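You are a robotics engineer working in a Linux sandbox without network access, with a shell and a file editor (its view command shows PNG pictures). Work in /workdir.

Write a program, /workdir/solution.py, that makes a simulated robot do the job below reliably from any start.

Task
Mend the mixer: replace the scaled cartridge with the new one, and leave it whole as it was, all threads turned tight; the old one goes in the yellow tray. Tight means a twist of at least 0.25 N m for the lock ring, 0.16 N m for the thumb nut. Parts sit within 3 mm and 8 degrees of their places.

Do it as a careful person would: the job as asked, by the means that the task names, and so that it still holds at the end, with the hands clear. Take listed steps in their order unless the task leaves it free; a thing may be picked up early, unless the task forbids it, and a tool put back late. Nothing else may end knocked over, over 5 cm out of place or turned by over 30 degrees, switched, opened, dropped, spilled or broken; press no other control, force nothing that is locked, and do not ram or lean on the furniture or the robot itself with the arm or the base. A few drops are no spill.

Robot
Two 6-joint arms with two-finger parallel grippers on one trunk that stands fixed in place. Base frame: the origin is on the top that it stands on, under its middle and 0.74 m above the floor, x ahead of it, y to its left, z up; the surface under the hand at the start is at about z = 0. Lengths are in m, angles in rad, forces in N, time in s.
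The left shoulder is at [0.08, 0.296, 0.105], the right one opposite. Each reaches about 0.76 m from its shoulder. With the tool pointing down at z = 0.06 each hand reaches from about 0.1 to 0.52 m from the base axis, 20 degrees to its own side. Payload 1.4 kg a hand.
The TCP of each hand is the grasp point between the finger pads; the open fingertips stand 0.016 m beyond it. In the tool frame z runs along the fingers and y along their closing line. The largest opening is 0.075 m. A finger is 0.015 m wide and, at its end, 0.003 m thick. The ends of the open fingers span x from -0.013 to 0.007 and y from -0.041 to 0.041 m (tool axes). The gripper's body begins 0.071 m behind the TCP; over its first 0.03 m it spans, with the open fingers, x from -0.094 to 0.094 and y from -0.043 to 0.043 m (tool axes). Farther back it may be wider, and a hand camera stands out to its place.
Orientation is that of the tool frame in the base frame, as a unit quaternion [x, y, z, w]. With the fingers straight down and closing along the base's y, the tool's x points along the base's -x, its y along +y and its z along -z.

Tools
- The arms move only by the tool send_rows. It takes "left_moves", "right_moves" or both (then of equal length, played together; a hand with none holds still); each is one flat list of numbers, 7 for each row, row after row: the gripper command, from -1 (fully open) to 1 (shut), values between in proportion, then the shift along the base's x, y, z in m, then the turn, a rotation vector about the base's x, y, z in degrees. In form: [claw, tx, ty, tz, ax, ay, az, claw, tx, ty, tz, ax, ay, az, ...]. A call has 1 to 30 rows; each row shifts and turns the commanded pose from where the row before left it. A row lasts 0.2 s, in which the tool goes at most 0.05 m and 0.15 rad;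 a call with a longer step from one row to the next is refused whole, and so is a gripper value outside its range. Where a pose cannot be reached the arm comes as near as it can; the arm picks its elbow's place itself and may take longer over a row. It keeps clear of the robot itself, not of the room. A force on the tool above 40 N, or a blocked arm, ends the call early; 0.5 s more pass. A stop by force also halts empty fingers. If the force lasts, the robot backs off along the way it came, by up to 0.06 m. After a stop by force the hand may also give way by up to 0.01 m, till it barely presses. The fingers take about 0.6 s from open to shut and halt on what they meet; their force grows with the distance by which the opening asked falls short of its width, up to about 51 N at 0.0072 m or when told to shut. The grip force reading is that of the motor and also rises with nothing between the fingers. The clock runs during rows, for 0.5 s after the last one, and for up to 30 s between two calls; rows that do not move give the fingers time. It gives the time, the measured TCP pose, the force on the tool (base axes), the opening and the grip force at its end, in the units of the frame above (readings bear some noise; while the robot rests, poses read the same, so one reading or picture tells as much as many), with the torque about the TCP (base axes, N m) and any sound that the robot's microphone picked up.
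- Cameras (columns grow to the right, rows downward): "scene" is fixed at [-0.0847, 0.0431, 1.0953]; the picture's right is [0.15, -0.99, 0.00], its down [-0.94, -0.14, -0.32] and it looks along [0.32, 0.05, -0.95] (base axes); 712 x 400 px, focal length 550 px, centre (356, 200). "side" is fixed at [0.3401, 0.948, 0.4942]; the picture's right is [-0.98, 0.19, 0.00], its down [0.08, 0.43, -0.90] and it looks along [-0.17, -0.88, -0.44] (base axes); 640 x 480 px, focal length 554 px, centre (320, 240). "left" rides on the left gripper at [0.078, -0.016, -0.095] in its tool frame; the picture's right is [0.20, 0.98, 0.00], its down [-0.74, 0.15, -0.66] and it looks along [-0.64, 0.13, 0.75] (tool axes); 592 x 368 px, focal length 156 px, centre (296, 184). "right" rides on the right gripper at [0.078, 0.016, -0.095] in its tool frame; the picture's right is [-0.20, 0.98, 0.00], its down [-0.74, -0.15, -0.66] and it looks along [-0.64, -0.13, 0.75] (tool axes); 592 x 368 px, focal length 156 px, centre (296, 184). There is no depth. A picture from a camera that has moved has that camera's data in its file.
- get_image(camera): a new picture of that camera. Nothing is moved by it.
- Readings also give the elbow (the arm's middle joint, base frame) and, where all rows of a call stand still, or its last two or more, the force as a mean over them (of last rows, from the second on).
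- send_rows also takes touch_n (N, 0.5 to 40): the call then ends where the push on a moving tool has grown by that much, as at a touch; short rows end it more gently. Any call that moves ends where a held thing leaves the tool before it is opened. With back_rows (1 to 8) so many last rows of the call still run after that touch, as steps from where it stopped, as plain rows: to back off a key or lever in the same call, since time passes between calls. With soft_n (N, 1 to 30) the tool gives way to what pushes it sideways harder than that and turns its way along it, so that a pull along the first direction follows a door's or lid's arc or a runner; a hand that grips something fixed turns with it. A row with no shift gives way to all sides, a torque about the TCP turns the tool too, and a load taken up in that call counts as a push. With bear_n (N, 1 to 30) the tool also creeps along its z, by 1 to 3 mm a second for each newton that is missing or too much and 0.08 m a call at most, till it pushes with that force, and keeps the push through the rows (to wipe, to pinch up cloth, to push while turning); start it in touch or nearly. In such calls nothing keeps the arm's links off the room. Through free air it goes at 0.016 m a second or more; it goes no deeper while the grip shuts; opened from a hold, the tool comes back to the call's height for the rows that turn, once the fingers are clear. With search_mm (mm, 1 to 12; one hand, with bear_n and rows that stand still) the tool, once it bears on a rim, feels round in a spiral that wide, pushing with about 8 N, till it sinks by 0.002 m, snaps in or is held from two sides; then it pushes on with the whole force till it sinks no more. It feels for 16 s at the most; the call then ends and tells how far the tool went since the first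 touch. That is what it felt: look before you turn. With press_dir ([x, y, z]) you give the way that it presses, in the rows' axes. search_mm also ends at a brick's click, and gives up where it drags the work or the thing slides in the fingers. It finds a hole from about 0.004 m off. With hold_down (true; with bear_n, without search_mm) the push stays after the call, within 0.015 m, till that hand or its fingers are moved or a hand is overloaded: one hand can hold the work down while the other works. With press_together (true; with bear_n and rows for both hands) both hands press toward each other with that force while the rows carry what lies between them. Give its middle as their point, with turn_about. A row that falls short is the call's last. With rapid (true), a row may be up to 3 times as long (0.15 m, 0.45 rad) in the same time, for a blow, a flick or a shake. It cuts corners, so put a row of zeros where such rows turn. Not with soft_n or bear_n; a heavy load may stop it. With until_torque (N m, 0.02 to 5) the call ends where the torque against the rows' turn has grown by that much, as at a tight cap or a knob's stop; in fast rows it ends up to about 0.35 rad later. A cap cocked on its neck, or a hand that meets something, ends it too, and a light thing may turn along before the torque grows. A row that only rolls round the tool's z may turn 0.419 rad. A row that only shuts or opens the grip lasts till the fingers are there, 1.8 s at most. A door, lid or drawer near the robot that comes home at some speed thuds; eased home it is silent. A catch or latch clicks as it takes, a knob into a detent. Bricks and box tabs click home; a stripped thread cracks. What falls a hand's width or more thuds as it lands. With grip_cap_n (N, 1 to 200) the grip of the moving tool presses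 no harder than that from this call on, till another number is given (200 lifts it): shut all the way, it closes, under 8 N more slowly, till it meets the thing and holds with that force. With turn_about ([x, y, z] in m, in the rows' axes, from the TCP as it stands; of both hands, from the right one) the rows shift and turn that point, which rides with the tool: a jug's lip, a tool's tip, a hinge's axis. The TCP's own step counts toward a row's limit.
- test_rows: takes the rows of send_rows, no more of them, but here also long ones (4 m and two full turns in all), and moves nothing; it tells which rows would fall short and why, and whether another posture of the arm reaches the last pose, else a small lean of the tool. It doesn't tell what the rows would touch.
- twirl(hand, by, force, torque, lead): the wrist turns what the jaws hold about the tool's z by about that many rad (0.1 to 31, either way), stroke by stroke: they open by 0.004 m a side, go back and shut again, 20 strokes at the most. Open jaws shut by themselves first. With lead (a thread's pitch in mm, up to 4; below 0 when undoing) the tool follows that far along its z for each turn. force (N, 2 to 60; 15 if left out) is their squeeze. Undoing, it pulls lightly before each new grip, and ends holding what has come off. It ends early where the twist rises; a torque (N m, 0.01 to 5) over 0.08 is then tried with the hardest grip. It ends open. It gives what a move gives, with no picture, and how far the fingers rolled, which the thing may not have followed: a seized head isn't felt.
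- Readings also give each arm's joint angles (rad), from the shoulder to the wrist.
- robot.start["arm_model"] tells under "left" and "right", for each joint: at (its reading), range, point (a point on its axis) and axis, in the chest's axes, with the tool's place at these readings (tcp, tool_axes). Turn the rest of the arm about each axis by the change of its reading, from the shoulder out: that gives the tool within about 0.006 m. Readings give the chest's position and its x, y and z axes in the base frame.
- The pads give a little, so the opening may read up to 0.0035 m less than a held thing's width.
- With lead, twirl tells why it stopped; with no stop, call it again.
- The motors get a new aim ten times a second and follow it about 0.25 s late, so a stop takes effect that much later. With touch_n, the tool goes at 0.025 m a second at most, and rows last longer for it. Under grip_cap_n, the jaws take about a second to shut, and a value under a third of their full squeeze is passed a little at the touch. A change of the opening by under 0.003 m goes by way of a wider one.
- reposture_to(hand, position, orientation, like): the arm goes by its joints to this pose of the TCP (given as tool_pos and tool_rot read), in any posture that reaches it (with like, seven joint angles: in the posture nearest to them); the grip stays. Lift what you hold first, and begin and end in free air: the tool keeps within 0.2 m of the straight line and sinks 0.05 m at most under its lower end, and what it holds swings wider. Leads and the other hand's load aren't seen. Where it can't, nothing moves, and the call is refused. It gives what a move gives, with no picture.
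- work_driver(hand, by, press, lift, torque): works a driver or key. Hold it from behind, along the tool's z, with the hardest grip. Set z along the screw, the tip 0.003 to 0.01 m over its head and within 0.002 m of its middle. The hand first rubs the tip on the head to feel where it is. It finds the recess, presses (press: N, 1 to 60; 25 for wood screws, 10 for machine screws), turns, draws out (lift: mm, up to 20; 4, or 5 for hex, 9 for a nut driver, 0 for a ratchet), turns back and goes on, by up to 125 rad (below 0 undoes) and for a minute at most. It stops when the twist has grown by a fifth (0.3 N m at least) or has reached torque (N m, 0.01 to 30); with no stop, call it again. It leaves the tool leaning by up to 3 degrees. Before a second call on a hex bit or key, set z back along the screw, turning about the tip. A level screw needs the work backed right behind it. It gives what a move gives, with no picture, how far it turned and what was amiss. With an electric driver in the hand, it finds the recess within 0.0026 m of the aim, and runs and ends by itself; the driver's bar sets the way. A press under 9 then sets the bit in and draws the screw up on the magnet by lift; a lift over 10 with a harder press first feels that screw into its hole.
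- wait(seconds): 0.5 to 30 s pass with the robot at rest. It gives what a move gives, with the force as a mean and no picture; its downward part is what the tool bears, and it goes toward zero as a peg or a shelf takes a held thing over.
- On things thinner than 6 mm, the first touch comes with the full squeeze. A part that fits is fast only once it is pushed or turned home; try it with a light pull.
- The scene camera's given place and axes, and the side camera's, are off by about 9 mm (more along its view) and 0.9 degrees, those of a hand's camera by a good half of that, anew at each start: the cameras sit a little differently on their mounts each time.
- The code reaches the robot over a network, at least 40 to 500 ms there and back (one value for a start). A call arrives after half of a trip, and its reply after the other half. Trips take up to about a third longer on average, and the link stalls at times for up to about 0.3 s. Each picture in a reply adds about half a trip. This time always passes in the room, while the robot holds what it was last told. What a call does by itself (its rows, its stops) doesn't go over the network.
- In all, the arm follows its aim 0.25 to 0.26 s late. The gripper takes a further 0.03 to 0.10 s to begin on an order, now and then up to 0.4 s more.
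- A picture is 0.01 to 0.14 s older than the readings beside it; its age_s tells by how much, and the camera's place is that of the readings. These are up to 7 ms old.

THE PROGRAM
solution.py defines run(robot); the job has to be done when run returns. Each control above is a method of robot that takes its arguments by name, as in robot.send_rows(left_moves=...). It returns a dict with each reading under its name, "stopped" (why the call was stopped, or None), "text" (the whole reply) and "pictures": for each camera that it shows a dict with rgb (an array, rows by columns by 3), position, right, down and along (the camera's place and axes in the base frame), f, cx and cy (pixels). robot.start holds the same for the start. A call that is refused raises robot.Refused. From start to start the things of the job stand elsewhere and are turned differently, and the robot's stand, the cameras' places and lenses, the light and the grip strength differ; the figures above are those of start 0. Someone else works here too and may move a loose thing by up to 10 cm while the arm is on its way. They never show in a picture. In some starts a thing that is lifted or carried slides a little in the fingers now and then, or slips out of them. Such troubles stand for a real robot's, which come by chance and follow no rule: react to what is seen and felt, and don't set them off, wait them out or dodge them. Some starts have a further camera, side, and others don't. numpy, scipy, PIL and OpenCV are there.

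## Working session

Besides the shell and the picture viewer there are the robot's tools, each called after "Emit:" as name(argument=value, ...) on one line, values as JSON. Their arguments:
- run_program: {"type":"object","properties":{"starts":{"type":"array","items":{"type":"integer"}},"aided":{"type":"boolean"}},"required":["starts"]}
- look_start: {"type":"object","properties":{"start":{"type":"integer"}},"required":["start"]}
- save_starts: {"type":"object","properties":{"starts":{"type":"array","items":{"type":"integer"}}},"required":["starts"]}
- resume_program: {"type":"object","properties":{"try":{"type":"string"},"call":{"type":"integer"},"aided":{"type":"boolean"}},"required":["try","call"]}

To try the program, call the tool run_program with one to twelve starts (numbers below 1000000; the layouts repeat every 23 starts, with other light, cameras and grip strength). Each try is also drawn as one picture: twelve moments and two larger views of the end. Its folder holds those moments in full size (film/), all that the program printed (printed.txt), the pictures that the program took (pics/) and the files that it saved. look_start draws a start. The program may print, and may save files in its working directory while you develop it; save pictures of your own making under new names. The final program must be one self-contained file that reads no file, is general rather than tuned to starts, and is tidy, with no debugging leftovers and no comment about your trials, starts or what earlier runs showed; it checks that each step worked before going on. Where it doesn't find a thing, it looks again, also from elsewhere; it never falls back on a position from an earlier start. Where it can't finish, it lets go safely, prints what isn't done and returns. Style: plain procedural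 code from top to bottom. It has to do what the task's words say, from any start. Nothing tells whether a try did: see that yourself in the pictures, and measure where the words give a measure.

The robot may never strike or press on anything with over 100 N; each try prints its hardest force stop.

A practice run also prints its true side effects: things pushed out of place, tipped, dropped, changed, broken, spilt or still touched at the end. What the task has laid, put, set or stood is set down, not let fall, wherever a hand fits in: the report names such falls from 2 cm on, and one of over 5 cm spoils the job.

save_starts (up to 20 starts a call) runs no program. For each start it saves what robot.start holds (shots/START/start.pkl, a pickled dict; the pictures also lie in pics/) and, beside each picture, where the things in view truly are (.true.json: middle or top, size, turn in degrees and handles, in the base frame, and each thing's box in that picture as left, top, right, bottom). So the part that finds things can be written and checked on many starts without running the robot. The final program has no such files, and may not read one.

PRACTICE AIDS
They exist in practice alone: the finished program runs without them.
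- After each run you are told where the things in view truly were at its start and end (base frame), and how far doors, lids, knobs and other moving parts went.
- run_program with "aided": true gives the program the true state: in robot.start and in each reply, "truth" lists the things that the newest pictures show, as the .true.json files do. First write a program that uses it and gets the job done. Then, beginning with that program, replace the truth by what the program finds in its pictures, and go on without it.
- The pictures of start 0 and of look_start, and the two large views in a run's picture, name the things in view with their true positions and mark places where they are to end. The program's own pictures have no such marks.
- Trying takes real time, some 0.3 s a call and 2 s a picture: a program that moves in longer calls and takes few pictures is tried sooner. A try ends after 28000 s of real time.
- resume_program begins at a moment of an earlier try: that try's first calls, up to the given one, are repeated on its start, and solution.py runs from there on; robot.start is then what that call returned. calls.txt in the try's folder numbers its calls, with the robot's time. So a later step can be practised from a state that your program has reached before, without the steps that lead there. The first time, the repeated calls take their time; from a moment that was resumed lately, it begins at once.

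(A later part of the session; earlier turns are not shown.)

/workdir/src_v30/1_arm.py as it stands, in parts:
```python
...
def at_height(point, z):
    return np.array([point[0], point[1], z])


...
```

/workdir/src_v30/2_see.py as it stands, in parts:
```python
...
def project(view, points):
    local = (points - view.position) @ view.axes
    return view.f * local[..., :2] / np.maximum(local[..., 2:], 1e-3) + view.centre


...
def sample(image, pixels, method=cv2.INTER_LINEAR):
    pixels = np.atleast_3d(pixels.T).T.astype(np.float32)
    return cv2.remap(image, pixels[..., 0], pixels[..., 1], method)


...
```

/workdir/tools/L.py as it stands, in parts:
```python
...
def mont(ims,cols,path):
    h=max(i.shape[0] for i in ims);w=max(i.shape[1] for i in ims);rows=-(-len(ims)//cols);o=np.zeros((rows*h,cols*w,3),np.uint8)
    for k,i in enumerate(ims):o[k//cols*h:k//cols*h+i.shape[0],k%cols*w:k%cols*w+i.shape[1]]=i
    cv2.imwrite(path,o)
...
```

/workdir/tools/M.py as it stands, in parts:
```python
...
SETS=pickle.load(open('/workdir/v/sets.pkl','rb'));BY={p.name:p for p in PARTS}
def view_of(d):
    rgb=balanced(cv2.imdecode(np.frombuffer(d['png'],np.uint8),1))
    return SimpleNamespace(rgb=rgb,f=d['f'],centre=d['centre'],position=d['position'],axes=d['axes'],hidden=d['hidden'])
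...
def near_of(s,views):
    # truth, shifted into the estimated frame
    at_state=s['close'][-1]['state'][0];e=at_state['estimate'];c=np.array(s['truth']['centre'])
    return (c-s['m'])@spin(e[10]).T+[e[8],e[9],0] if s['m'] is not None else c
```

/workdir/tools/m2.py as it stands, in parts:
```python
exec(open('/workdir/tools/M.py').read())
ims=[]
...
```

View /workdir/v/a.png

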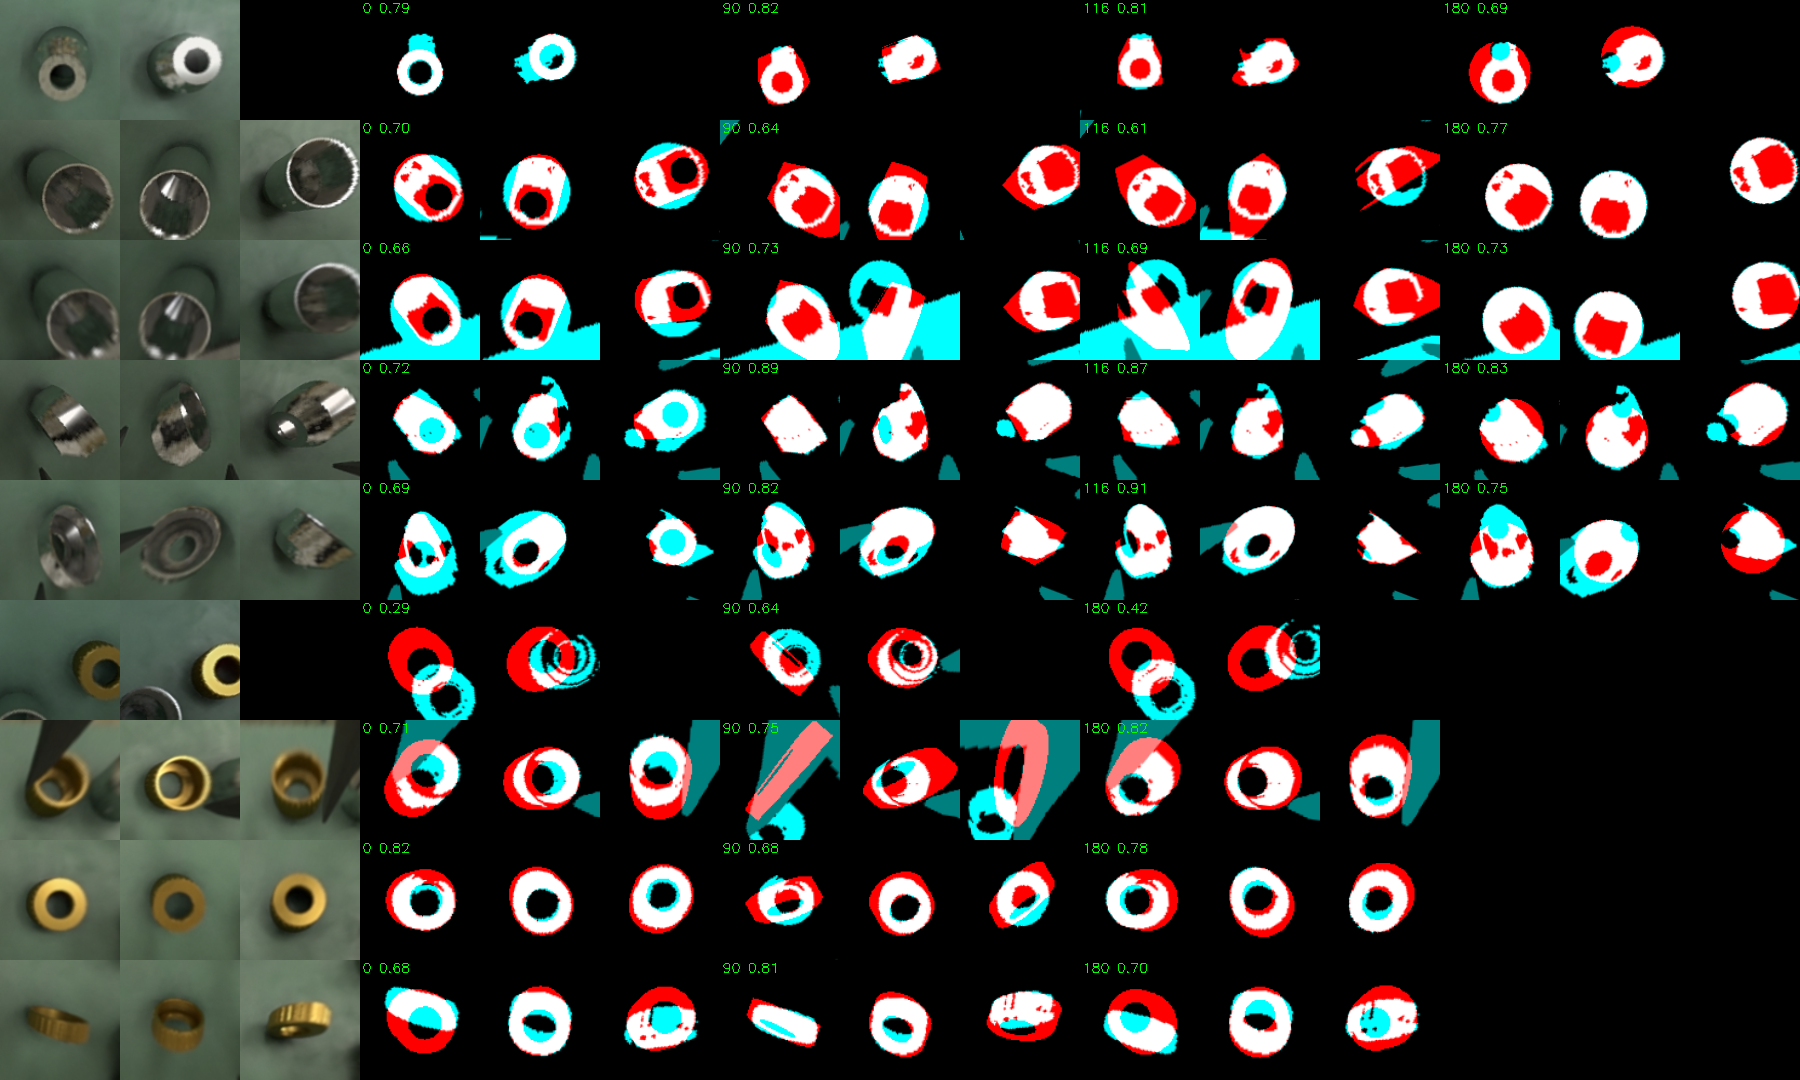

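```bash
cd /workdir && cat > tools/m3.py <<'E'
exec(open('/workdir/tools/M.py').read())
import collections
ims=[];seen=collections.Counter()
for name,half in(('nut',18),('handle',55)):
  for tilt in(0,180):
    k=0;row=[]
    for s in SETS:
        if name not in s['part'] or abs(s['truth']['tilt']-tilt)>15 or s['truth']['centre'][2]>.05:continue
        seen[s['run'],name,tilt]+=1
        if seen[s['run'],name,tilt]>(1 if tilt==0 or name=='nut' else 3) or (tilt==0 and s['run'][:3]=='027'):continue
        V=[view_of(d) for d in s['close']];c=near_of(s,V)
        for v,d in zip(V,s['close']):
            g=np.arange(-half,half+.1,half/45)*.001;patch=at_height(c,.016)+np.stack(np.meshgrid(g,g,[0.],indexing='ij'),-1)[:,:,0]
            if tilt==0:patch=patch+at_height(np.subtract(s['close'][-1]['state'][1][s['part']][1][0],c),0)*(name=='nut')
            rgb=sample(v.rgb,project(v,patch));row.append(np.uint8(np.clip(rgb[...,::-1]*90,0,255)))
    n=60 if tilt==0 else 20;row=row[:n]+[row[0]*0]*(n-len(row));ims+=row
mont(ims,20,'/workdir/v/a.png')
E
python3 tools/m3.py
```

```text
(no output)
```

View /workdir/v/a.png

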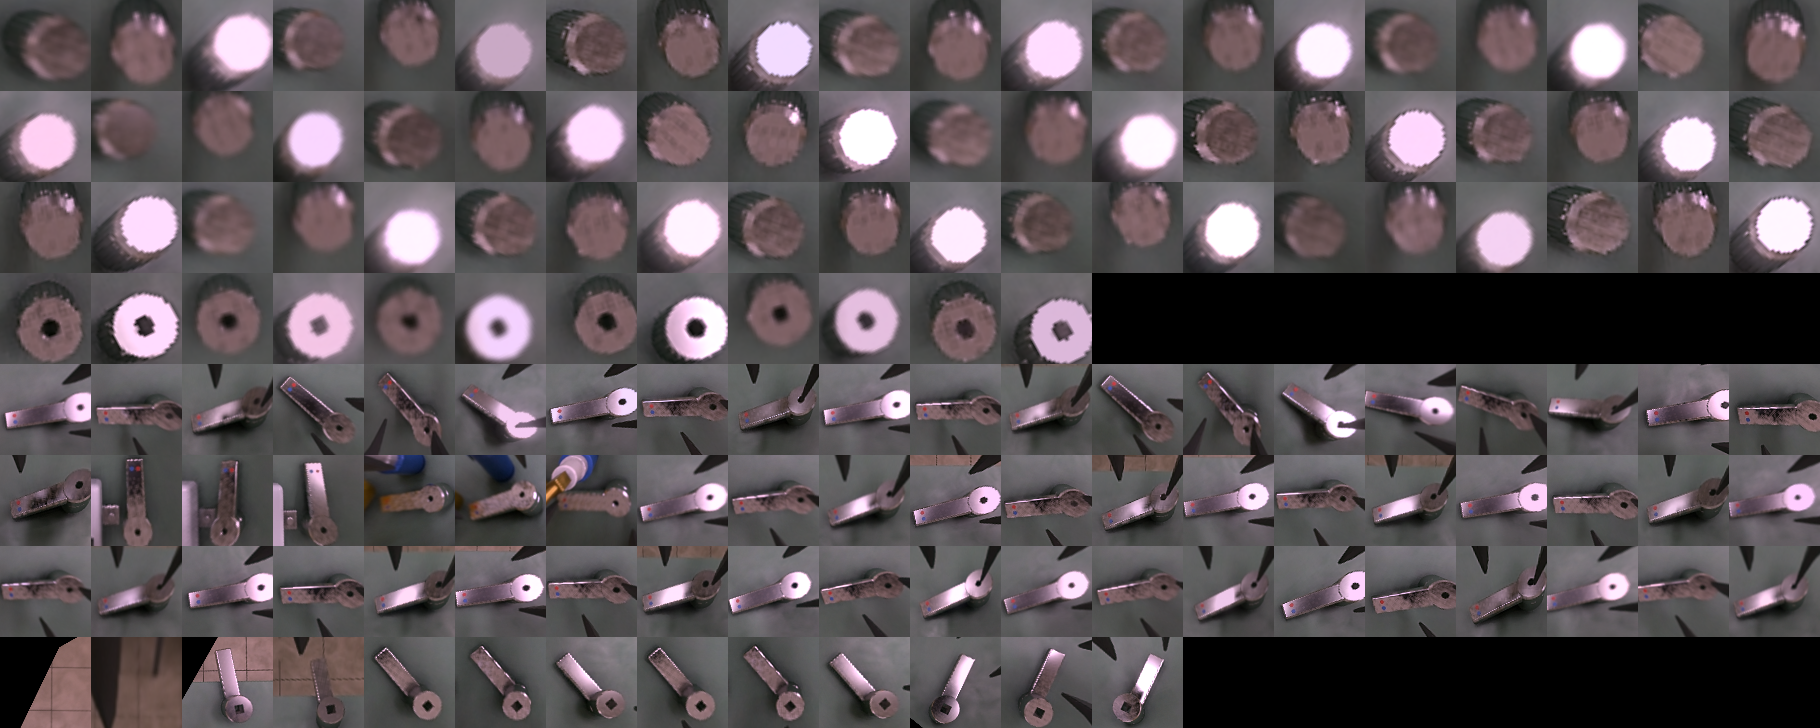

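```bash
cd /workdir && cat mk.sh && wc -l src/*.py && cat src/1_arm.py
```

```text
#!/bin/bash
cd /workdir
if [ "$1" = final ]; then cat src/*.py > solution.py; else cat src/*.py dev/spy.py $2 > solution.py; fi
python3 -c "import ast;ast.parse(open('solution.py').read())" && wc -l solution.py
python3 tools/lint.py solution.py
  349 src/1_arm.py
  360 src/2_see.py
  283 src/3_find.py
  491 src/4_job.py
 1483 total
"""Replace the cartridge of a mixer tap, using the left arm and its camera.

The arm is soft and its readings are off, so its errors are estimated from the outline of the
mixer's base plate, its aim leads it by the joints' friction, and every contact is made by pressing
gently until the hand stops sinking. Lengths are in m, angles in rad.
"""
from contextlib import suppress
from types import SimpleNamespace

import cv2
import numpy as np
from scipy.ndimage import gaussian_filter1d
from scipy.optimize import least_squares
from scipy.spatial.transform import Rotation

deg = np.radians
UP = np.array([0., 0., 1.])
JOINTS = [0, 1, 3, 4, 5, 6]          # the entries of a joint reading that are real joints
FINGERTIP = np.array([0., 0., .014])  # from the TCP; "the hand" always means this point
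FULL_OPENING = .075
FULL_GRIP = 200
LEAN = deg(13)                       # the wrist reaches above the mixer only with the tool leaning
STRAIGHTEST = .55                    # the elbow's reading at the longest reach that is used
FRICTION = np.array([.004, .0145, .015, .012, .009, .009])   # how far each joint stops short of its aim
SAG = np.array([0, .0023, .003, .0012, 0, 0])                # and how far it hangs
TRAVEL_HEIGHT = .19
TRAVEL_RADIUS = .26

# What is estimated: offsets of joints 2 to 6, tilt of the arm's foot (2), its height, the mixer's
# x, y and turn, and the play of each joint at the moment of the newest picture.
LASTING = 11
ESTIMATE_START = np.r_[.008, .008, -.04, 0, 0, 0, -.022, -.002, np.zeros(9)]
ESTIMATE_SPREAD = np.r_[.012, .012, .03, .02, .06, .008, .01, .004, .015, .015, .1,
                        .003, .001, .001, .002, .002, .002]

now = SimpleNamespace()              # everything known about the arm and the work


class Stuck(Exception):
    """A step cannot be done."""


class Mishap(Stuck):
    """A step went wrong in a way that allows another try."""


# ---------------------------------------------------------------- geometry

def turn(vector):
    return Rotation.from_rotvec(vector).as_matrix()


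def turn_vector(matrix):
    return Rotation.from_matrix(matrix).as_rotvec()


def spin(yaw):
    return turn(UP * yaw)


def tool_axes(yaw, lean=LEAN):
    """Fingers down, leaning outward along the heading `yaw` and closing across it."""
    return spin(yaw) @ turn([0, -lean, 0]) @ np.diag([-1., 1., -1.])


def heading(axes):
    return np.arctan2(-axes[0, 1], axes[1, 1])


def wrap(angle):
    return (angle + np.pi) % (2 * np.pi) - np.pi


def at_height(point, z):
    return np.array([point[0], point[1], z])


def around_arm(radius, azimuth, z):
    return now.foot + [radius * np.cos(azimuth), radius * np.sin(azimuth), z]


def azimuth_of(point):
    return np.arctan2(point[1] - now.foot[1], point[0] - now.foot[0])


def apart(a, b):
    return np.hypot(a[0] - b[0], a[1] - b[1])


def nearest_rotation(matrix):
    u, _, vt = np.linalg.svd(np.array(matrix, float))
    return u @ vt


# ---------------------------------------------------------------- kinematics

def read_model(start):
    model, chest = start["arm_model"]["left"], np.array(start["chest position"])
    axes = np.array(model["axis"])[JOINTS]
    now.joint_axes = axes / np.linalg.norm(axes, axis=1, keepdims=True)
    now.joint_points = np.array(model["point"])[JOINTS] + chest
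    now.home = np.array(model["at"])[JOINTS]
    now.home_pose = np.array(model["tcp"]) + chest, nearest_rotation(model["tool_axes"]).T
    now.limits = np.array(model["range"])[JOINTS].T
    now.foot = at_height(now.joint_points[0], 0)


def forward(q):
    """Position, axes and Jacobian of the TCP as the robot itself reckons them."""
    rotation, shift, axes, points = np.eye(3), np.zeros(3), [], []
    for axis, point, step in zip(now.joint_axes, now.joint_points,
                                 turn(now.joint_axes * (q - now.home)[:, None])):
        axes.append(rotation @ axis)
        points.append(rotation @ point + shift)
        rotation = rotation @ step
        shift = points[-1] - rotation @ point
    tcp = rotation @ now.home_pose[0] + shift
    jacobian = np.hstack([np.cross(axes, tcp - np.array(points)), axes]).T
    return tcp, rotation @ now.home_pose[1], jacobian


def inverse(position, axes, q):
    q = np.array(q, float)
    for _ in range(60):
        p, r, jacobian = forward(q)
        error = np.r_[position - p, turn_vector(axes @ r.T)]
        if np.abs(error).max() < 1e-6:
            break
        step = np.linalg.solve(jacobian.T @ jacobian + 1e-6 * np.eye(6), jacobian.T @ error)
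        q += step * min(1, .4 / np.abs(step).max())
    q[5] = wrap(q[5])
    return q


def arm_errors(estimate):
    return np.r_[0, estimate[:5]] + estimate[LASTING:], turn([estimate[5], estimate[6], 0]), UP * estimate[7]


def hand(q=None, estimate=None):
    """Where the fingertips truly are, and the tool's axes."""
    offsets, tilt, rise = arm_errors(now.estimate if estimate is None else estimate)
    p, r, _ = forward((now.q if q is None else q) + offsets)
    return tilt @ (p + r @ FINGERTIP - now.foot) + now.foot + rise, tilt @ r


def joints_for(position, axes, q=None):
    """Joint readings that put the hand there. Where the arm cannot, the tool leans outward more."""
    if q is None:
        q = now.home + np.r_[azimuth_of(now.home_pose[0]) - azimuth_of(position), np.zeros(5)]
    offsets, tilt, rise = arm_errors(now.estimate)
    position, axes, q = tilt.T @ (position - now.foot - rise) + now.foot, tilt.T @ axes, q + offsets
    across = spin(azimuth_of(position))[:, 1]
    for _ in range(25):
        found = inverse(position - axes @ FINGERTIP, axes, q)
        if found[2] < STRAIGHTEST or np.linalg.norm(forward(found)[0] + axes @ FINGERTIP - position) > 1e-4:
            more = .04
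        else:
            q, more = found, .55 * (found[3] - offsets[3] - (now.limits[1, 3] - .05))
        if more < 5e-5:
            break
        axes = turn(-more * across) @ axes
    return q - offsets


def reachable(position, axes):
    q = joints_for(position, axes)
    p, r = hand(q)
    return (np.all(q > now.limits[0] + .02) and np.all(q < now.limits[1] - .02)
            and np.linalg.norm(p - position) < .001 and np.linalg.norm(turn_vector(r @ axes.T)) < deg(1))


# ---------------------------------------------------------------- motion

def note_reading(reply):
    now.reading = reply
    now.q = inverse(np.array(reply["left_tool_pos"]), Rotation.from_quat(reply["left_tool_rot"]).as_matrix(),
                    np.array(reply["left_joint angles"])[JOINTS])


def opening():
    return now.reading["left_gripper_width"]


def twist():
    return now.reading["left_ft_torque"][2]


def reposture(side, position, axes, **options):
    note_reading(now.robot.reposture_to(hand=side, position=[float(v) for v in position],
                                        orientation=Rotation.from_matrix(axes).as_quat().tolist(), **options))


def check_hold():
    """Notice from the opening that the held part has slid far down the fingers, or out of them."""
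    if now.held and opening() < now.held.width - .004:
        part, (p, r) = now.held.part, hand()
        if opening() > .002:
            now.held.width = opening()
            now.held.position -= r.T @ UP * (top(part.form.solid) - part.form.grip[2])
            raise Mishap(f"the {part.name} slid in the fingers")
        now.held, part.place = None, (at_height(p, 0), spin(heading(r)))
        raise Mishap(f"the {part.name} slipped out of the fingers")


def send(rows, **options):
    """Play rows. True if all of them were played."""
    for first in range(0, len(rows), 30):
        note_reading(now.robot.send_rows(left_moves=np.ravel(rows[first:first + 30]).tolist(),
                                         grip_cap_n=now.squeeze, **options))
        now.heard += now.reading["text"]
        if now.reading["stopped"] or "out of reach" in now.reading["text"]:
            now.aim = now.q
            return False
    return True


def leading(goal, start, lead):
    """How far the aim has to lead each joint that is to move. The shoulder's load grows with the reach."""
    load = np.r_[1, apart(forward(goal)[0], now.foot) / .3, 1, 1, 1, 1]
    return np.where(np.abs(goal - start) > 7e-4, (np.sign(goal - start) * FRICTION - SAG) * load, lead)


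def within_limits(q, margin=.006):
    return np.clip(q, now.limits[0] + margin, now.limits[1] - margin)


def settle(q):
    """Go to joint readings close by. This sets the aim absolutely, whereas rows only shift it."""
    aim = within_limits(q + leading(q, now.q, np.clip(now.aim - now.q, -.7 * FRICTION, .7 * FRICTION)), .03)
    try:
        reposture("left", *forward(aim)[:2], like=np.insert(aim, 2, 0).tolist())
    except now.robot.Refused:
        follow([q])
        return
    now.aim = now.q if now.reading["stopped"] else aim
    check_hold()


def follow(path):
    """Go through joint readings; a plain number in the path is an opening for the fingers."""
    rows, aim, at = [], now.aim, now.q
    lead = aim - at
    for item in path:
        if np.isscalar(item):
            rows += [[now.claw] + [0] * 6] * bool(rows)
            now.claw = float(np.clip(1 - 2 * item / FULL_OPENING, -1, 1))
            rows.append([now.claw] + [0] * 6)
            continue
        lead, at = leading(item, at, lead), np.where(np.abs(item - at) > 7e-4, item, at)
        goal = within_limits(at + lead)
        (p0, r0, _), (p1, r1, _) = forward(aim), forward(goal)
        shift, rotation = p1 - p0, turn_vector(r1 @ r0.T)
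        count = int(max(np.linalg.norm(shift) / .049, np.linalg.norm(rotation) / .149)) + 1
        rows += [[now.claw, *shift / count, *np.degrees(rotation) / count]] * count
        aim = goal
    now.aim = aim
    done = send(rows + [[now.claw] + [0] * 6])
    check_hold()
    return done


def through(poses, q=None):
    path = [now.q if q is None else q]
    for position, axes in poses:
        path.append(joints_for(position, axes, path[-1]))
    return path[1:]


def straight(position, axes, step):
    p, r = hand()
    rotation = turn_vector(axes @ r.T)
    count = int(max(np.linalg.norm(position - p) / step, np.linalg.norm(rotation) / .1)) + 1
    return through((p + (position - p) * t, turn(rotation * t) @ r) for t in np.arange(1, count + 1) / count)


def arc(position, first, last):
    """The hand's path for turning about the upright through `position` between two headings."""
    count = int(abs(last - first) / .125) + 1
    return through((position, tool_axes(yaw)) for yaw in np.linspace(first, last, count + 1)[1:])


def sweep(first, last):
    """An even path between two joint readings."""
    count = int(np.linalg.norm(last - first) / .125) + 1
    return list(np.linspace(first, last, count + 1)[1:])


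def go(position, axes, step=.02):
    return follow(straight(position, axes, step))


def nudge(position, axes, tries=1):
    for _ in range(tries):
        settle(joints_for(position, axes, now.q))
        if np.linalg.norm(hand()[0] - position) < .002:
            break


def grip(width, squeeze=FULL_GRIP):
    now.squeeze = squeeze
    follow([width])


def rise(height=TRAVEL_HEIGHT):
    p, r = hand()
    if p[2] < height - .01 and not go(at_height(p, height), r, .012):
        raise Stuck("the hand is caught")


def travel(position, axes):
    """Go over everything on the table to a pose, coming down to it from above."""
    now.estimate[LASTING:] = 0
    for _ in range(2):
        rise()
        above = at_height(position, max(TRAVEL_HEIGHT, position[2]))
        stops = [now.q, joints_for(above, axes)]
        azimuths = azimuth_of(hand()[0]), azimuth_of(position)
        if max(azimuths) > 0 and min(azimuths) < deg(55) and abs(azimuths[1] - azimuths[0]) > deg(25):
            inner = sorted(np.clip(deg([0, 50]), min(azimuths), max(azimuths)), key=lambda a: abs(a - azimuths[0]))
            stops[1:1] = [joints_for(around_arm(TRAVEL_RADIUS, a, above[2]), tool_axes(a)) for a in inner]
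        path = [q for first, last in zip(stops, stops[1:]) for q in sweep(first, last)]
        heights = np.linspace(above[2], position[2], int((above[2] - position[2]) / .025) + 2)[1:]
        if follow(path + through(((at_height(position, z), axes) for z in heights), stops[-1])):
            return nudge(position, axes)
        relax()
    raise Stuck("the arm cannot get to " + str(np.round(position, 2)))


def swivel(position, axes):
    """Turn the wrist at the present height, the way that it can turn, then sink to a pose."""
    last = joints_for(at_height(position, max(position[2], hand()[0][2])), axes)
    follow(sweep(now.q, last) + through([(position, axes)], last))


def press_down(position, axes, lowest=-.02, push=.0065):
    """Sink along the upright through `position` until something stops the hand, which then presses
    with about 1 N for each mm of `push`. False if nothing did above the height `lowest`."""
    while hand()[0][2] > lowest:
        before = hand()[0][2]
        go(at_height(position, before - push), axes, .005)
        if before - hand()[0][2] < .002:
            return True
    return False


def relax():
    """Stay in place and stop pressing."""
    now.aim = now.q
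    settle(now.q)
```

```bash
cd /workdir && cat src/2_see.py
```

```text
# ---------------------------------------------------------------- shapes
# A shape is a list of convex pieces, each given by points on it.

def lathe(*profile, count=40):
    a = np.arange(count) * 2 * np.pi / count
    return np.vstack([np.c_[r * np.cos(a), r * np.sin(a), np.full(count, z)] for r, z in profile])


def box(xs, ys, zs, rounding=0):
    corners = np.array([[x, y, z] for x in np.add(xs, [rounding, -rounding])
                        for y in np.add(ys, [rounding, -rounding]) for z in np.add(zs, [rounding, -rounding])])
    if not rounding:
        return corners
    ball = lathe(*[(np.cos(e), np.sin(e)) for e in np.linspace(-np.pi / 2, np.pi / 2, 13)], count=16)
    return (corners[:, None] + rounding * ball).reshape(-1, 3)


def placed(shape, position, axes):
    return [piece @ axes.T + position for piece in shape]


def top(shape):
    return np.vstack(shape)[:, 2].max()


def fingers(width):
    """Both fingers in the hand's frame."""
    levels = [box((-.0048, .0071), (-.0001, .0027), (-.001, -.001)),
              box((-.0274, .0068), (.0006, .0075), (-.027, -.027)),
              box((-.0545, .007), (.0027, .0197), (-.057, -.057))]
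    return [(np.vstack(levels[k:k + 2]) + [0, width / 2, 0]) * [1, side, 1] for side in (1, -1) for k in (0, 1)]


PALM = box((-.058, .04), (-.094, .094), (-.13, -.078))
CAMERA_PLACE = np.array([.078, -.016, -.1091])
CAMERA_AXES = turn(deg([-34.335, -27.945, 74.696]))
TRUNK = [lathe((.06, 0), (.06, .02), count=12), lathe((.025, 0), (.025, 1), count=12)]

# The mixer, from the foot of its axis, with the spout along -x.
PLATE = box((-.0498, .0552), (-.085, .085), (.0008, .0228), .0074)
ON_PLATE = [lathe((.030, .018), (.028, .093), (.022, .104)), box((-.1, 0), (-.014, .014), (.05, .082)),
            box((-.013, .013), (-.108, -.088), (0, .004)), box((-.013, .013), (.088, .108), (0, .004))]

# Its parts, each from the foot of its own axis.
BARREL = lathe((.0173, 0), (.0173, .035))
LUG = box((-.02, -.016), (-.002, .002), (.028, .035))
NECK = [lathe((.0129, .035), (.0129, .0403)), lathe((.0097, .04), (.0097, .0563))]
SPINDLE = [box((-.0044, .0044), (-.0044, .0044), (.0563, .0678)), lathe((.0026, .06), (.0026, .0843), count=16)]
CARTRIDGE = [BARREL, LUG] + NECK + SPINDLE
RING_SHAPE = [lathe((.0239, 0), (.0239, .0146), (.0226, .016))]
COLLAR_SHAPE = [lathe((.0147, 0), (.0147, .009))]
DOME_SHAPE = [lathe((.0265, 0), (.0265, .0185), (.0195, .033))]
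HANDLE_SHAPE = [lathe((.016, 0), (.016, .02)), box((-.08, 0), (-.011, .011), (.013, .02))]
DOTS = [lathe((.0029, .02), count=16) + [-.0682, side, 0] for side in (-.004, .004)]
NUT_SHAPE = [lathe((.0125, 0), (.0125, .016))]
TRAY = [box((-.065, .065), (-.05, .05), (.007, .025))]
DROOP = deg(4)                       # of the handle without its nut


def form(solid, faces, grip, width, gap, tilt=0, slope=0, signs=(), mark=None, keyed=False):
    """One way for a part to rest, tipped over by `tilt` degrees about its y axis.

    faces: outlines that pictures show well, with their colours; signs: details that tell this form from
    the others; grip: where the fingertips go; width: what they then read; gap: how far they open for it."""
    axes = turn([0, deg(tilt), 0])
    lift = -UP * (np.vstack(solid) @ axes.T)[:, 2].min()
    faces, signs = ([(placed(shape, lift, axes), colour) for shape, colour in group] for group in (faces, signs))
    oblong = tilt == 90 or solid is HANDLE_SHAPE
    return SimpleNamespace(solid=placed(solid, lift, axes), faces=faces, signs=signs, mark=mark or faces[0][1],
                           grip=axes @ grip + lift, width=width, gap=gap, tilt=deg(tilt), slope=deg(slope),
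                           oblong=oblong, keyed=keyed or oblong)


def describe(name, seat, entry, forms, thread=None):
    """seat: the part's height in the mixer; entry: the height at which it must be well centred."""
    return SimpleNamespace(name=name, seat=seat, entry=entry, forms=forms, thread=thread)


def hole(radius, z):
    return [([lathe((radius, z), count=20)], "hole")]


OLD, NEW = (describe(name, .070, .110, [
    form(CARTRIDGE, [(CARTRIDGE, "any"), (SPINDLE, "yellow")], (0, 0, .046), .0187, .04, mark=mark, keyed=True),
    form([BARREL] + NECK + SPINDLE, [([BARREL] + NECK + SPINDLE, "any")], (.004, 0, .022), .035, .06, 90, mark=mark)])
    for name, mark in (("old cartridge", "tan"), ("new cartridge", "blue")))
RING = describe("lock ring", .093, .119, [
    form(RING_SHAPE, [(RING_SHAPE, "yellow")], (0, 0, .006), .047, .07, signs=hole(.0125, .016)),
    form(RING_SHAPE, [(RING_SHAPE, "yellow")], (0, 0, .009), .047, .07, 180, signs=hole(.0125, .014)),
    form(RING_SHAPE, [(RING_SHAPE, "yellow")], (.004, 0, .008), .047, .07, 90)],
    SimpleNamespace(angle=deg(1080), length=.005, swing=deg(80), clutch=22, snug=.14, tight=.42))
COLLAR = describe("limit collar", .112, .131, [
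    form(COLLAR_SHAPE, [(COLLAR_SHAPE, "reddish")], (0, 0, .003), .0285, .05, mark="red"),
    form(COLLAR_SHAPE, [(COLLAR_SHAPE, "reddish")], (.004, 0, .0045), .0285, .05, 90, mark="red")])
DOME = describe("cover dome", .092, .116, [
    form(DOME_SHAPE, [([lathe((.0193, .033))], "chrome")], (0, 0, .006), .0525, .075, signs=hole(.0105, .033)),
    form(DOME_SHAPE, [([lathe((.0263, 0))], "chrome")], (0, 0, .012), .0525, .075, 180)])
HANDLE = describe("handle", .126, .162, [
    form(HANDLE_SHAPE, [([lathe((.0162, .0197)), box((-.0787, 0), (-.0104, .0104), (.017, .019))], "chrome"),
                        (DOTS[:1], "blue"), (DOTS[1:], "red")], (-.028, 0, .009), .0215, .045, slope=11,
         signs=[(DOTS[:1], "blue"), (DOTS[1:], "red")]),
    form(HANDLE_SHAPE, [([lathe((.016, 0)), box((-.0787, -.012), (-.0104, .0104), (.013, .014))], "chrome")],
         (-.055, 0, .018), .0215, .045, 180)])
NUT = describe("thumb nut", .146, .162, [
    form(NUT_SHAPE, [([lathe((.0122, .0137), (.0107, .016))], "chrome")], (0, 0, .006), .024, .045),
    form(NUT_SHAPE, [([lathe((.0122, 0))], "chrome")], (0, 0, .009), .024, .045, 180, signs=hole(.0027, 0)),
    form(NUT_SHAPE, [([box((-.0085, -.0075), (-.0095, .0095), (0, .0155))], "chrome")], (.004, 0, .008), .024, .045, 90)],
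    SimpleNamespace(angle=deg(1400), length=.004, swing=deg(55), clutch=28, snug=.1, tight=.3))
PARTS = [OLD, NEW, RING, COLLAR, DOME, HANDLE, NUT]


def mixer(estimate=None):
    x, y, yaw = (now.estimate if estimate is None else estimate)[8:LASTING]
    return np.array([x, y, 0]), spin(yaw)


def on_plate(estimate=None):
    fitted = [piece + UP * part.seat for part in now.fitted for piece in part.form.solid]
    return placed(ON_PLATE + fitted, *mixer(estimate))


def in_hand():
    """All that rides on the hand, in its frame."""
    held = placed(now.held.part.form.solid, now.held.position, now.held.axes) if now.held else []
    return fingers(opening()) + [PALM] + held


# ---------------------------------------------------------------- colours
# Pictures are divided by the table's colour, which takes out exposure and colour cast.

def hues(rgb):
    r, g, b = np.moveaxis(np.log(np.maximum(rgb, 0) + .1), -1, 0)
    return r - g, b - g, rgb[..., 1]


def balanced(rgb):
    rgb = np.asarray(rgb, np.float32)
    small = cv2.blur(rgb, (5, 5))[::4, ::4].reshape(-1, 3)
    greenness = small[:, 1] / (small[:, 0] + 15)
    table = np.median(small[greenness >= np.percentile(greenness, 85)], axis=0)
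    table = np.median(small[coloured(small / table, "table")], axis=0)
    return rgb / table


def coloured(rgb, colour):
    red, blue, light = hues(rgb)
    if colour == "table":
        return (np.abs(red) < .13) & (np.abs(blue) < .2)
    if colour == "any":
        return ~coloured(rgb, "table")
    if colour == "white":
        return (red > .1) & (red < .5) & (blue > .03) & (blue < .45) & (light > 1.15)
    if colour == "dark":
        return (red > .05) & (light < .85)
    if colour == "hole":
        return (light < .9) | coloured(rgb, "table")
    if colour == "tan":
        return (red > .2) & (blue < .1)
    if colour == "chrome":
        return (red > .13) & (red < .7) & (blue > -.35)
    if colour == "reddish":
        return red > .13
    if colour == "red":
        return (red > .65) & (red + blue > .35)
    if colour == "blue":
        return (blue > .4) & (blue - red > .4)
    return (blue < -.4) & (red > .1) & (red + blue < .35)


def edge_strength(slope, colour):
    """How strongly a change of the channels speaks for leaving the colour."""
    if colour in ("any", "chrome", "reddish", "red"):
        return np.linalg.norm(slope, axis=-1)
    return slope @ {"white": [-.5, 0, -.5], "dark": [.3, .6, .1], "hole": [.8, .2, 0],
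                    "blue": [0, .7, -.7], "yellow": [-.6, 0, .6]}[colour]


# ---------------------------------------------------------------- cameras

def take_picture():
    picture = now.robot.get_image(camera="left")["pictures"]["left"]
    return SimpleNamespace(rgb=balanced(picture["rgb"]), f=picture["f"],
                           centre=np.array([picture["cx"], picture["cy"]]) - .5)


def view_from(picture, position, axes, hidden, mount=None):
    """A picture with the camera's place for a pose of the hand, and the shapes that block its view."""
    mount = now.mount if mount is None else mount
    return SimpleNamespace(rgb=picture.rgb, f=picture.f, centre=picture.centre,
                           position=position + axes @ (CAMERA_PLACE + mount[:3]),
                           axes=axes @ turn(mount[3:]) @ CAMERA_AXES, hidden=hidden)


def look(hidden=()):
    return view_from(take_picture(), *hand(), placed(in_hand(), *hand()) + list(hidden))


def project(view, points):
    local = (points - view.position) @ view.axes
    return view.f * local[..., :2] / np.maximum(local[..., 2:], 1e-3) + view.centre


def in_front(view, piece):
    """A convex piece without what lies behind the camera."""
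    depth = ((piece - view.position) @ view.axes[:, 2:]) - .01
    ahead = depth[:, 0] > 0
    share = depth[ahead, None] / (depth[ahead, None] - depth[~ahead])
    return np.vstack([piece[ahead], (piece[ahead, None] * (1 - share) + piece[~ahead] * share).reshape(-1, 3)])


def cover(view, shape, margin=0):
    """Mask of the pixels that a shape covers."""
    mask = np.zeros(view.rgb.shape[:2], np.uint8)
    for piece in shape:
        pixels = np.round(project(view, in_front(view, piece)) * 8).astype(np.int32)
        if len(pixels):
            cv2.fillConvexPoly(mask, cv2.convexHull(pixels), 1, shift=3)
    return cv2.dilate(mask, disc(margin))


def sample(image, pixels, method=cv2.INTER_LINEAR):
    pixels = np.atleast_3d(pixels.T).T.astype(np.float32)
    return cv2.remap(image, pixels[..., 0], pixels[..., 1], method)


# ---------------------------------------------------------------- maps of the table

CELL = .002
GRID = np.stack(np.meshgrid(np.arange(-.2, .75, CELL), np.arange(-.4, .95, CELL), [0.], indexing="ij"), -1)[:, :, 0]


def cells(points):
    """The row and column of GRID under points."""
    index = np.round((points - GRID[0, 0])[..., :2] / CELL).astype(int)
    return tuple(np.moveaxis(np.clip(index, 0, np.subtract(GRID.shape[:2], 1)), -1, 0))


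def distances(point):
    return np.linalg.norm((GRID - point)[..., :2], axis=2)


def disc(radius):
    return cv2.getStructuringElement(cv2.MORPH_ELLIPSE, (2 * radius + 1,) * 2)


def from_above(view, colour, z):
    """For each cell of GRID at the height z: 1 if it shows the colour, 0 if not, and 0.5 if it is not seen."""
    mask = (coloured(view.rgb, colour) - .5) * (cover(view, view.hidden, 2) == 0)
    return sample(mask.astype(np.float32), project(view, GRID + UP * z)) + .5


def relief(shape):
    """The height of a shape over each cell of GRID, and -1 beside it."""
    heights = np.full(GRID.shape[:2], -1, np.float32)
    for piece in sorted(shape, key=lambda piece: piece[:, 2].max()):
        corners = np.column_stack(cells(piece)[::-1]).astype(np.int32)
        cv2.fillConvexPoly(heights, cv2.convexHull(corners), float(piece[:, 2].max()))
    return heights


def likeness(own, foreign, shape):
    """For each cell, how well one map is filled under the shape and the other empty around it (up to 1)."""
    half = int(np.abs(np.vstack(shape)[:, :2]).max() / CELL) + 9
    inside = np.uint8(relief(placed(shape, GRID[half, half], np.eye(3)))[:2 * half + 1, :2 * half + 1] > -1)
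    around = cv2.dilate(inside, disc(7)) - cv2.dilate(inside, disc(3))
    return cv2.filter2D(own, -1, inside / inside.sum()) - cv2.filter2D(foreign, -1, around / around.sum())


def peaks(scores, count):
    """The best few (score, place on the table, index of the map) in several maps of scores."""
    best, which = np.max(scores, 0), np.argmax(scores, 0)
    for _ in range(count):
        cell = np.unravel_index(best.argmax(), best.shape)
        yield best[cell], GRID[cell], which[cell]
        cv2.circle(best, (int(cell[1]), int(cell[0])), 10, -9, -1)


# ---------------------------------------------------------------- fitting outlines

def outline(view, shape):
    """Visible spots on a shape's outline: each lies between two of its points and has a normal."""
    height, width = view.rgb.shape[:2]
    pixels = [project(view, piece) for piece in shape]
    hulls = [cv2.convexHull(p.astype(np.float32), returnPoints=False)[:, 0] for p in pixels]
    sides = [np.roll(p[h], -1, 0) - p[h] for p, h in zip(pixels, hulls)]
    lengths = [np.linalg.norm(s, axis=1) + 1e-9 for s in sides]
    normals = [np.c_[s[:, 1], -s[:, 0]] / n[:, None] for s, n in zip(sides, lengths)]
    mask, spots, first = cover(view, view.hidden, 2), [], 0
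    for k, hull in enumerate(hulls):
        along = np.r_[0, np.cumsum(lengths[k])]
        marks = np.arange(1e-10, along[-1], max(1.7, along[-1] / 400))
        side = np.searchsorted(along, marks) - 1
        i, j, n = hull[side], np.roll(hull, -1)[side], normals[k][side]
        blend = ((marks - along[side]) / lengths[k][side])[:, None]
        at = project(view, shape[k][i] * (1 - blend) + shape[k][j] * blend)
        shown = (at > 4).all(1) & (at < [width - 5, height - 5]).all(1)
        shown &= sample(mask, at, cv2.INTER_NEAREST)[0] == 0
        for other in set(range(len(shape))) - {k}:
            reach = (pixels[other][hulls[other]] * normals[other]).sum(1)
            shown &= ((at + n) @ normals[other].T - reach).max(1) > .7
        spots.append([v[shown] for v in (i + first, j + first, blend, n, at)])
        first += len(shape[k])
    return [np.concatenate(column) for column in zip(*spots)]


def match_outline(view, shape, colour, reach):
    """Pair the spots of the outline with edges of the colour up to `reach` pixels from them."""
    i, j, blend, normal, at = outline(view, shape)
    if not len(i):
        return (i, j, blend, normal, at), 0
    steps = np.arange(-reach - 3, reach + 3.01, .25)
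    pixels = at[:, None] + steps[:, None] * normal[:, None]
    tangent = np.c_[-normal[:, 1], normal[:, 0]][:, None]
    rgb = sum(sample(view.rgb, pixels + side * tangent, cv2.INTER_CUBIC) for side in (-.7, 0, .7)) / 3
    fall = edge_strength(4 * gaussian_filter1d(rgb, 2., axis=1, order=1), colour)
    inside = coloured(rgb, colour)
    edge = (fall >= np.roll(fall, 1, 1)) & (fall > np.roll(fall, -1, 1)) & np.roll(inside, 7, 1)
    edge &= np.roll(coloured(rgb, "table") if colour == "white" else ~inside | (colour in ("dark", "hole")), -10, 1)
    strength = (fall * edge)[:, 12:-12]
    best, rows = strength.argmax(1) + 12, np.arange(len(i))
    before, peak, after = fall[rows, best - 1], fall[rows, best], fall[rows, best + 1]
    offset = steps[best] + .125 * (before - after) / np.minimum(before - 2 * peak + after, -1e-6)
    found = strength.max(1) > .035
    return [v[found] for v in (i, j, blend, normal, at + offset[:, None] * normal)], len(i)


def misfit(view, shape, pairs):
    i, j, blend, normal, edge = pairs
    points = np.vstack(shape)
    return ((project(view, points[i] * (1 - blend) + points[j] * blend) - edge) * normal).sum(1)


def share_seen(view, shape, colour):
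    """How much of an outline the picture shows where it is expected; one half if it is too small to tell."""
    pairs, visible = match_outline(view, shape, colour, 2)
    return (np.abs(misfit(view, shape, pairs)) < 1.5).sum() / visible if visible > 7 else .5


def fit_outline(scene, start, covariance, reaches):
    """Adjust the numbers x until shapes fit their pictures; scene(x) lists (view, shape, colour).

    Gives x, its covariance, and the number and share of the visible spots that fit."""
    x, weight = start, np.linalg.inv(np.linalg.cholesky(covariance))
    for reach in reaches:
        matches = [match_outline(*seen, reach) for seen in scene(x)]

        def misfits(x):
            return np.concatenate([misfit(view, shape, m[0]) for (view, shape, _), m in zip(scene(x), matches)])

        def residuals(x):
            r = misfits(x) / (.3 + .15 * reach)
            return np.r_[1.5 * np.sign(r) * np.sqrt(np.log1p(r * r)), weight @ (x - start)]

        result = least_squares(residuals, x, x_scale=.01, ftol=1e-4)
        x = result.x
    count = int((np.abs(misfits(x)) < 1).sum())
    return SimpleNamespace(x=x, covariance=np.linalg.inv(result.jac.T @ result.jac),
                           count=count, share=count / max(sum(m[1] for m in matches), 1))
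```

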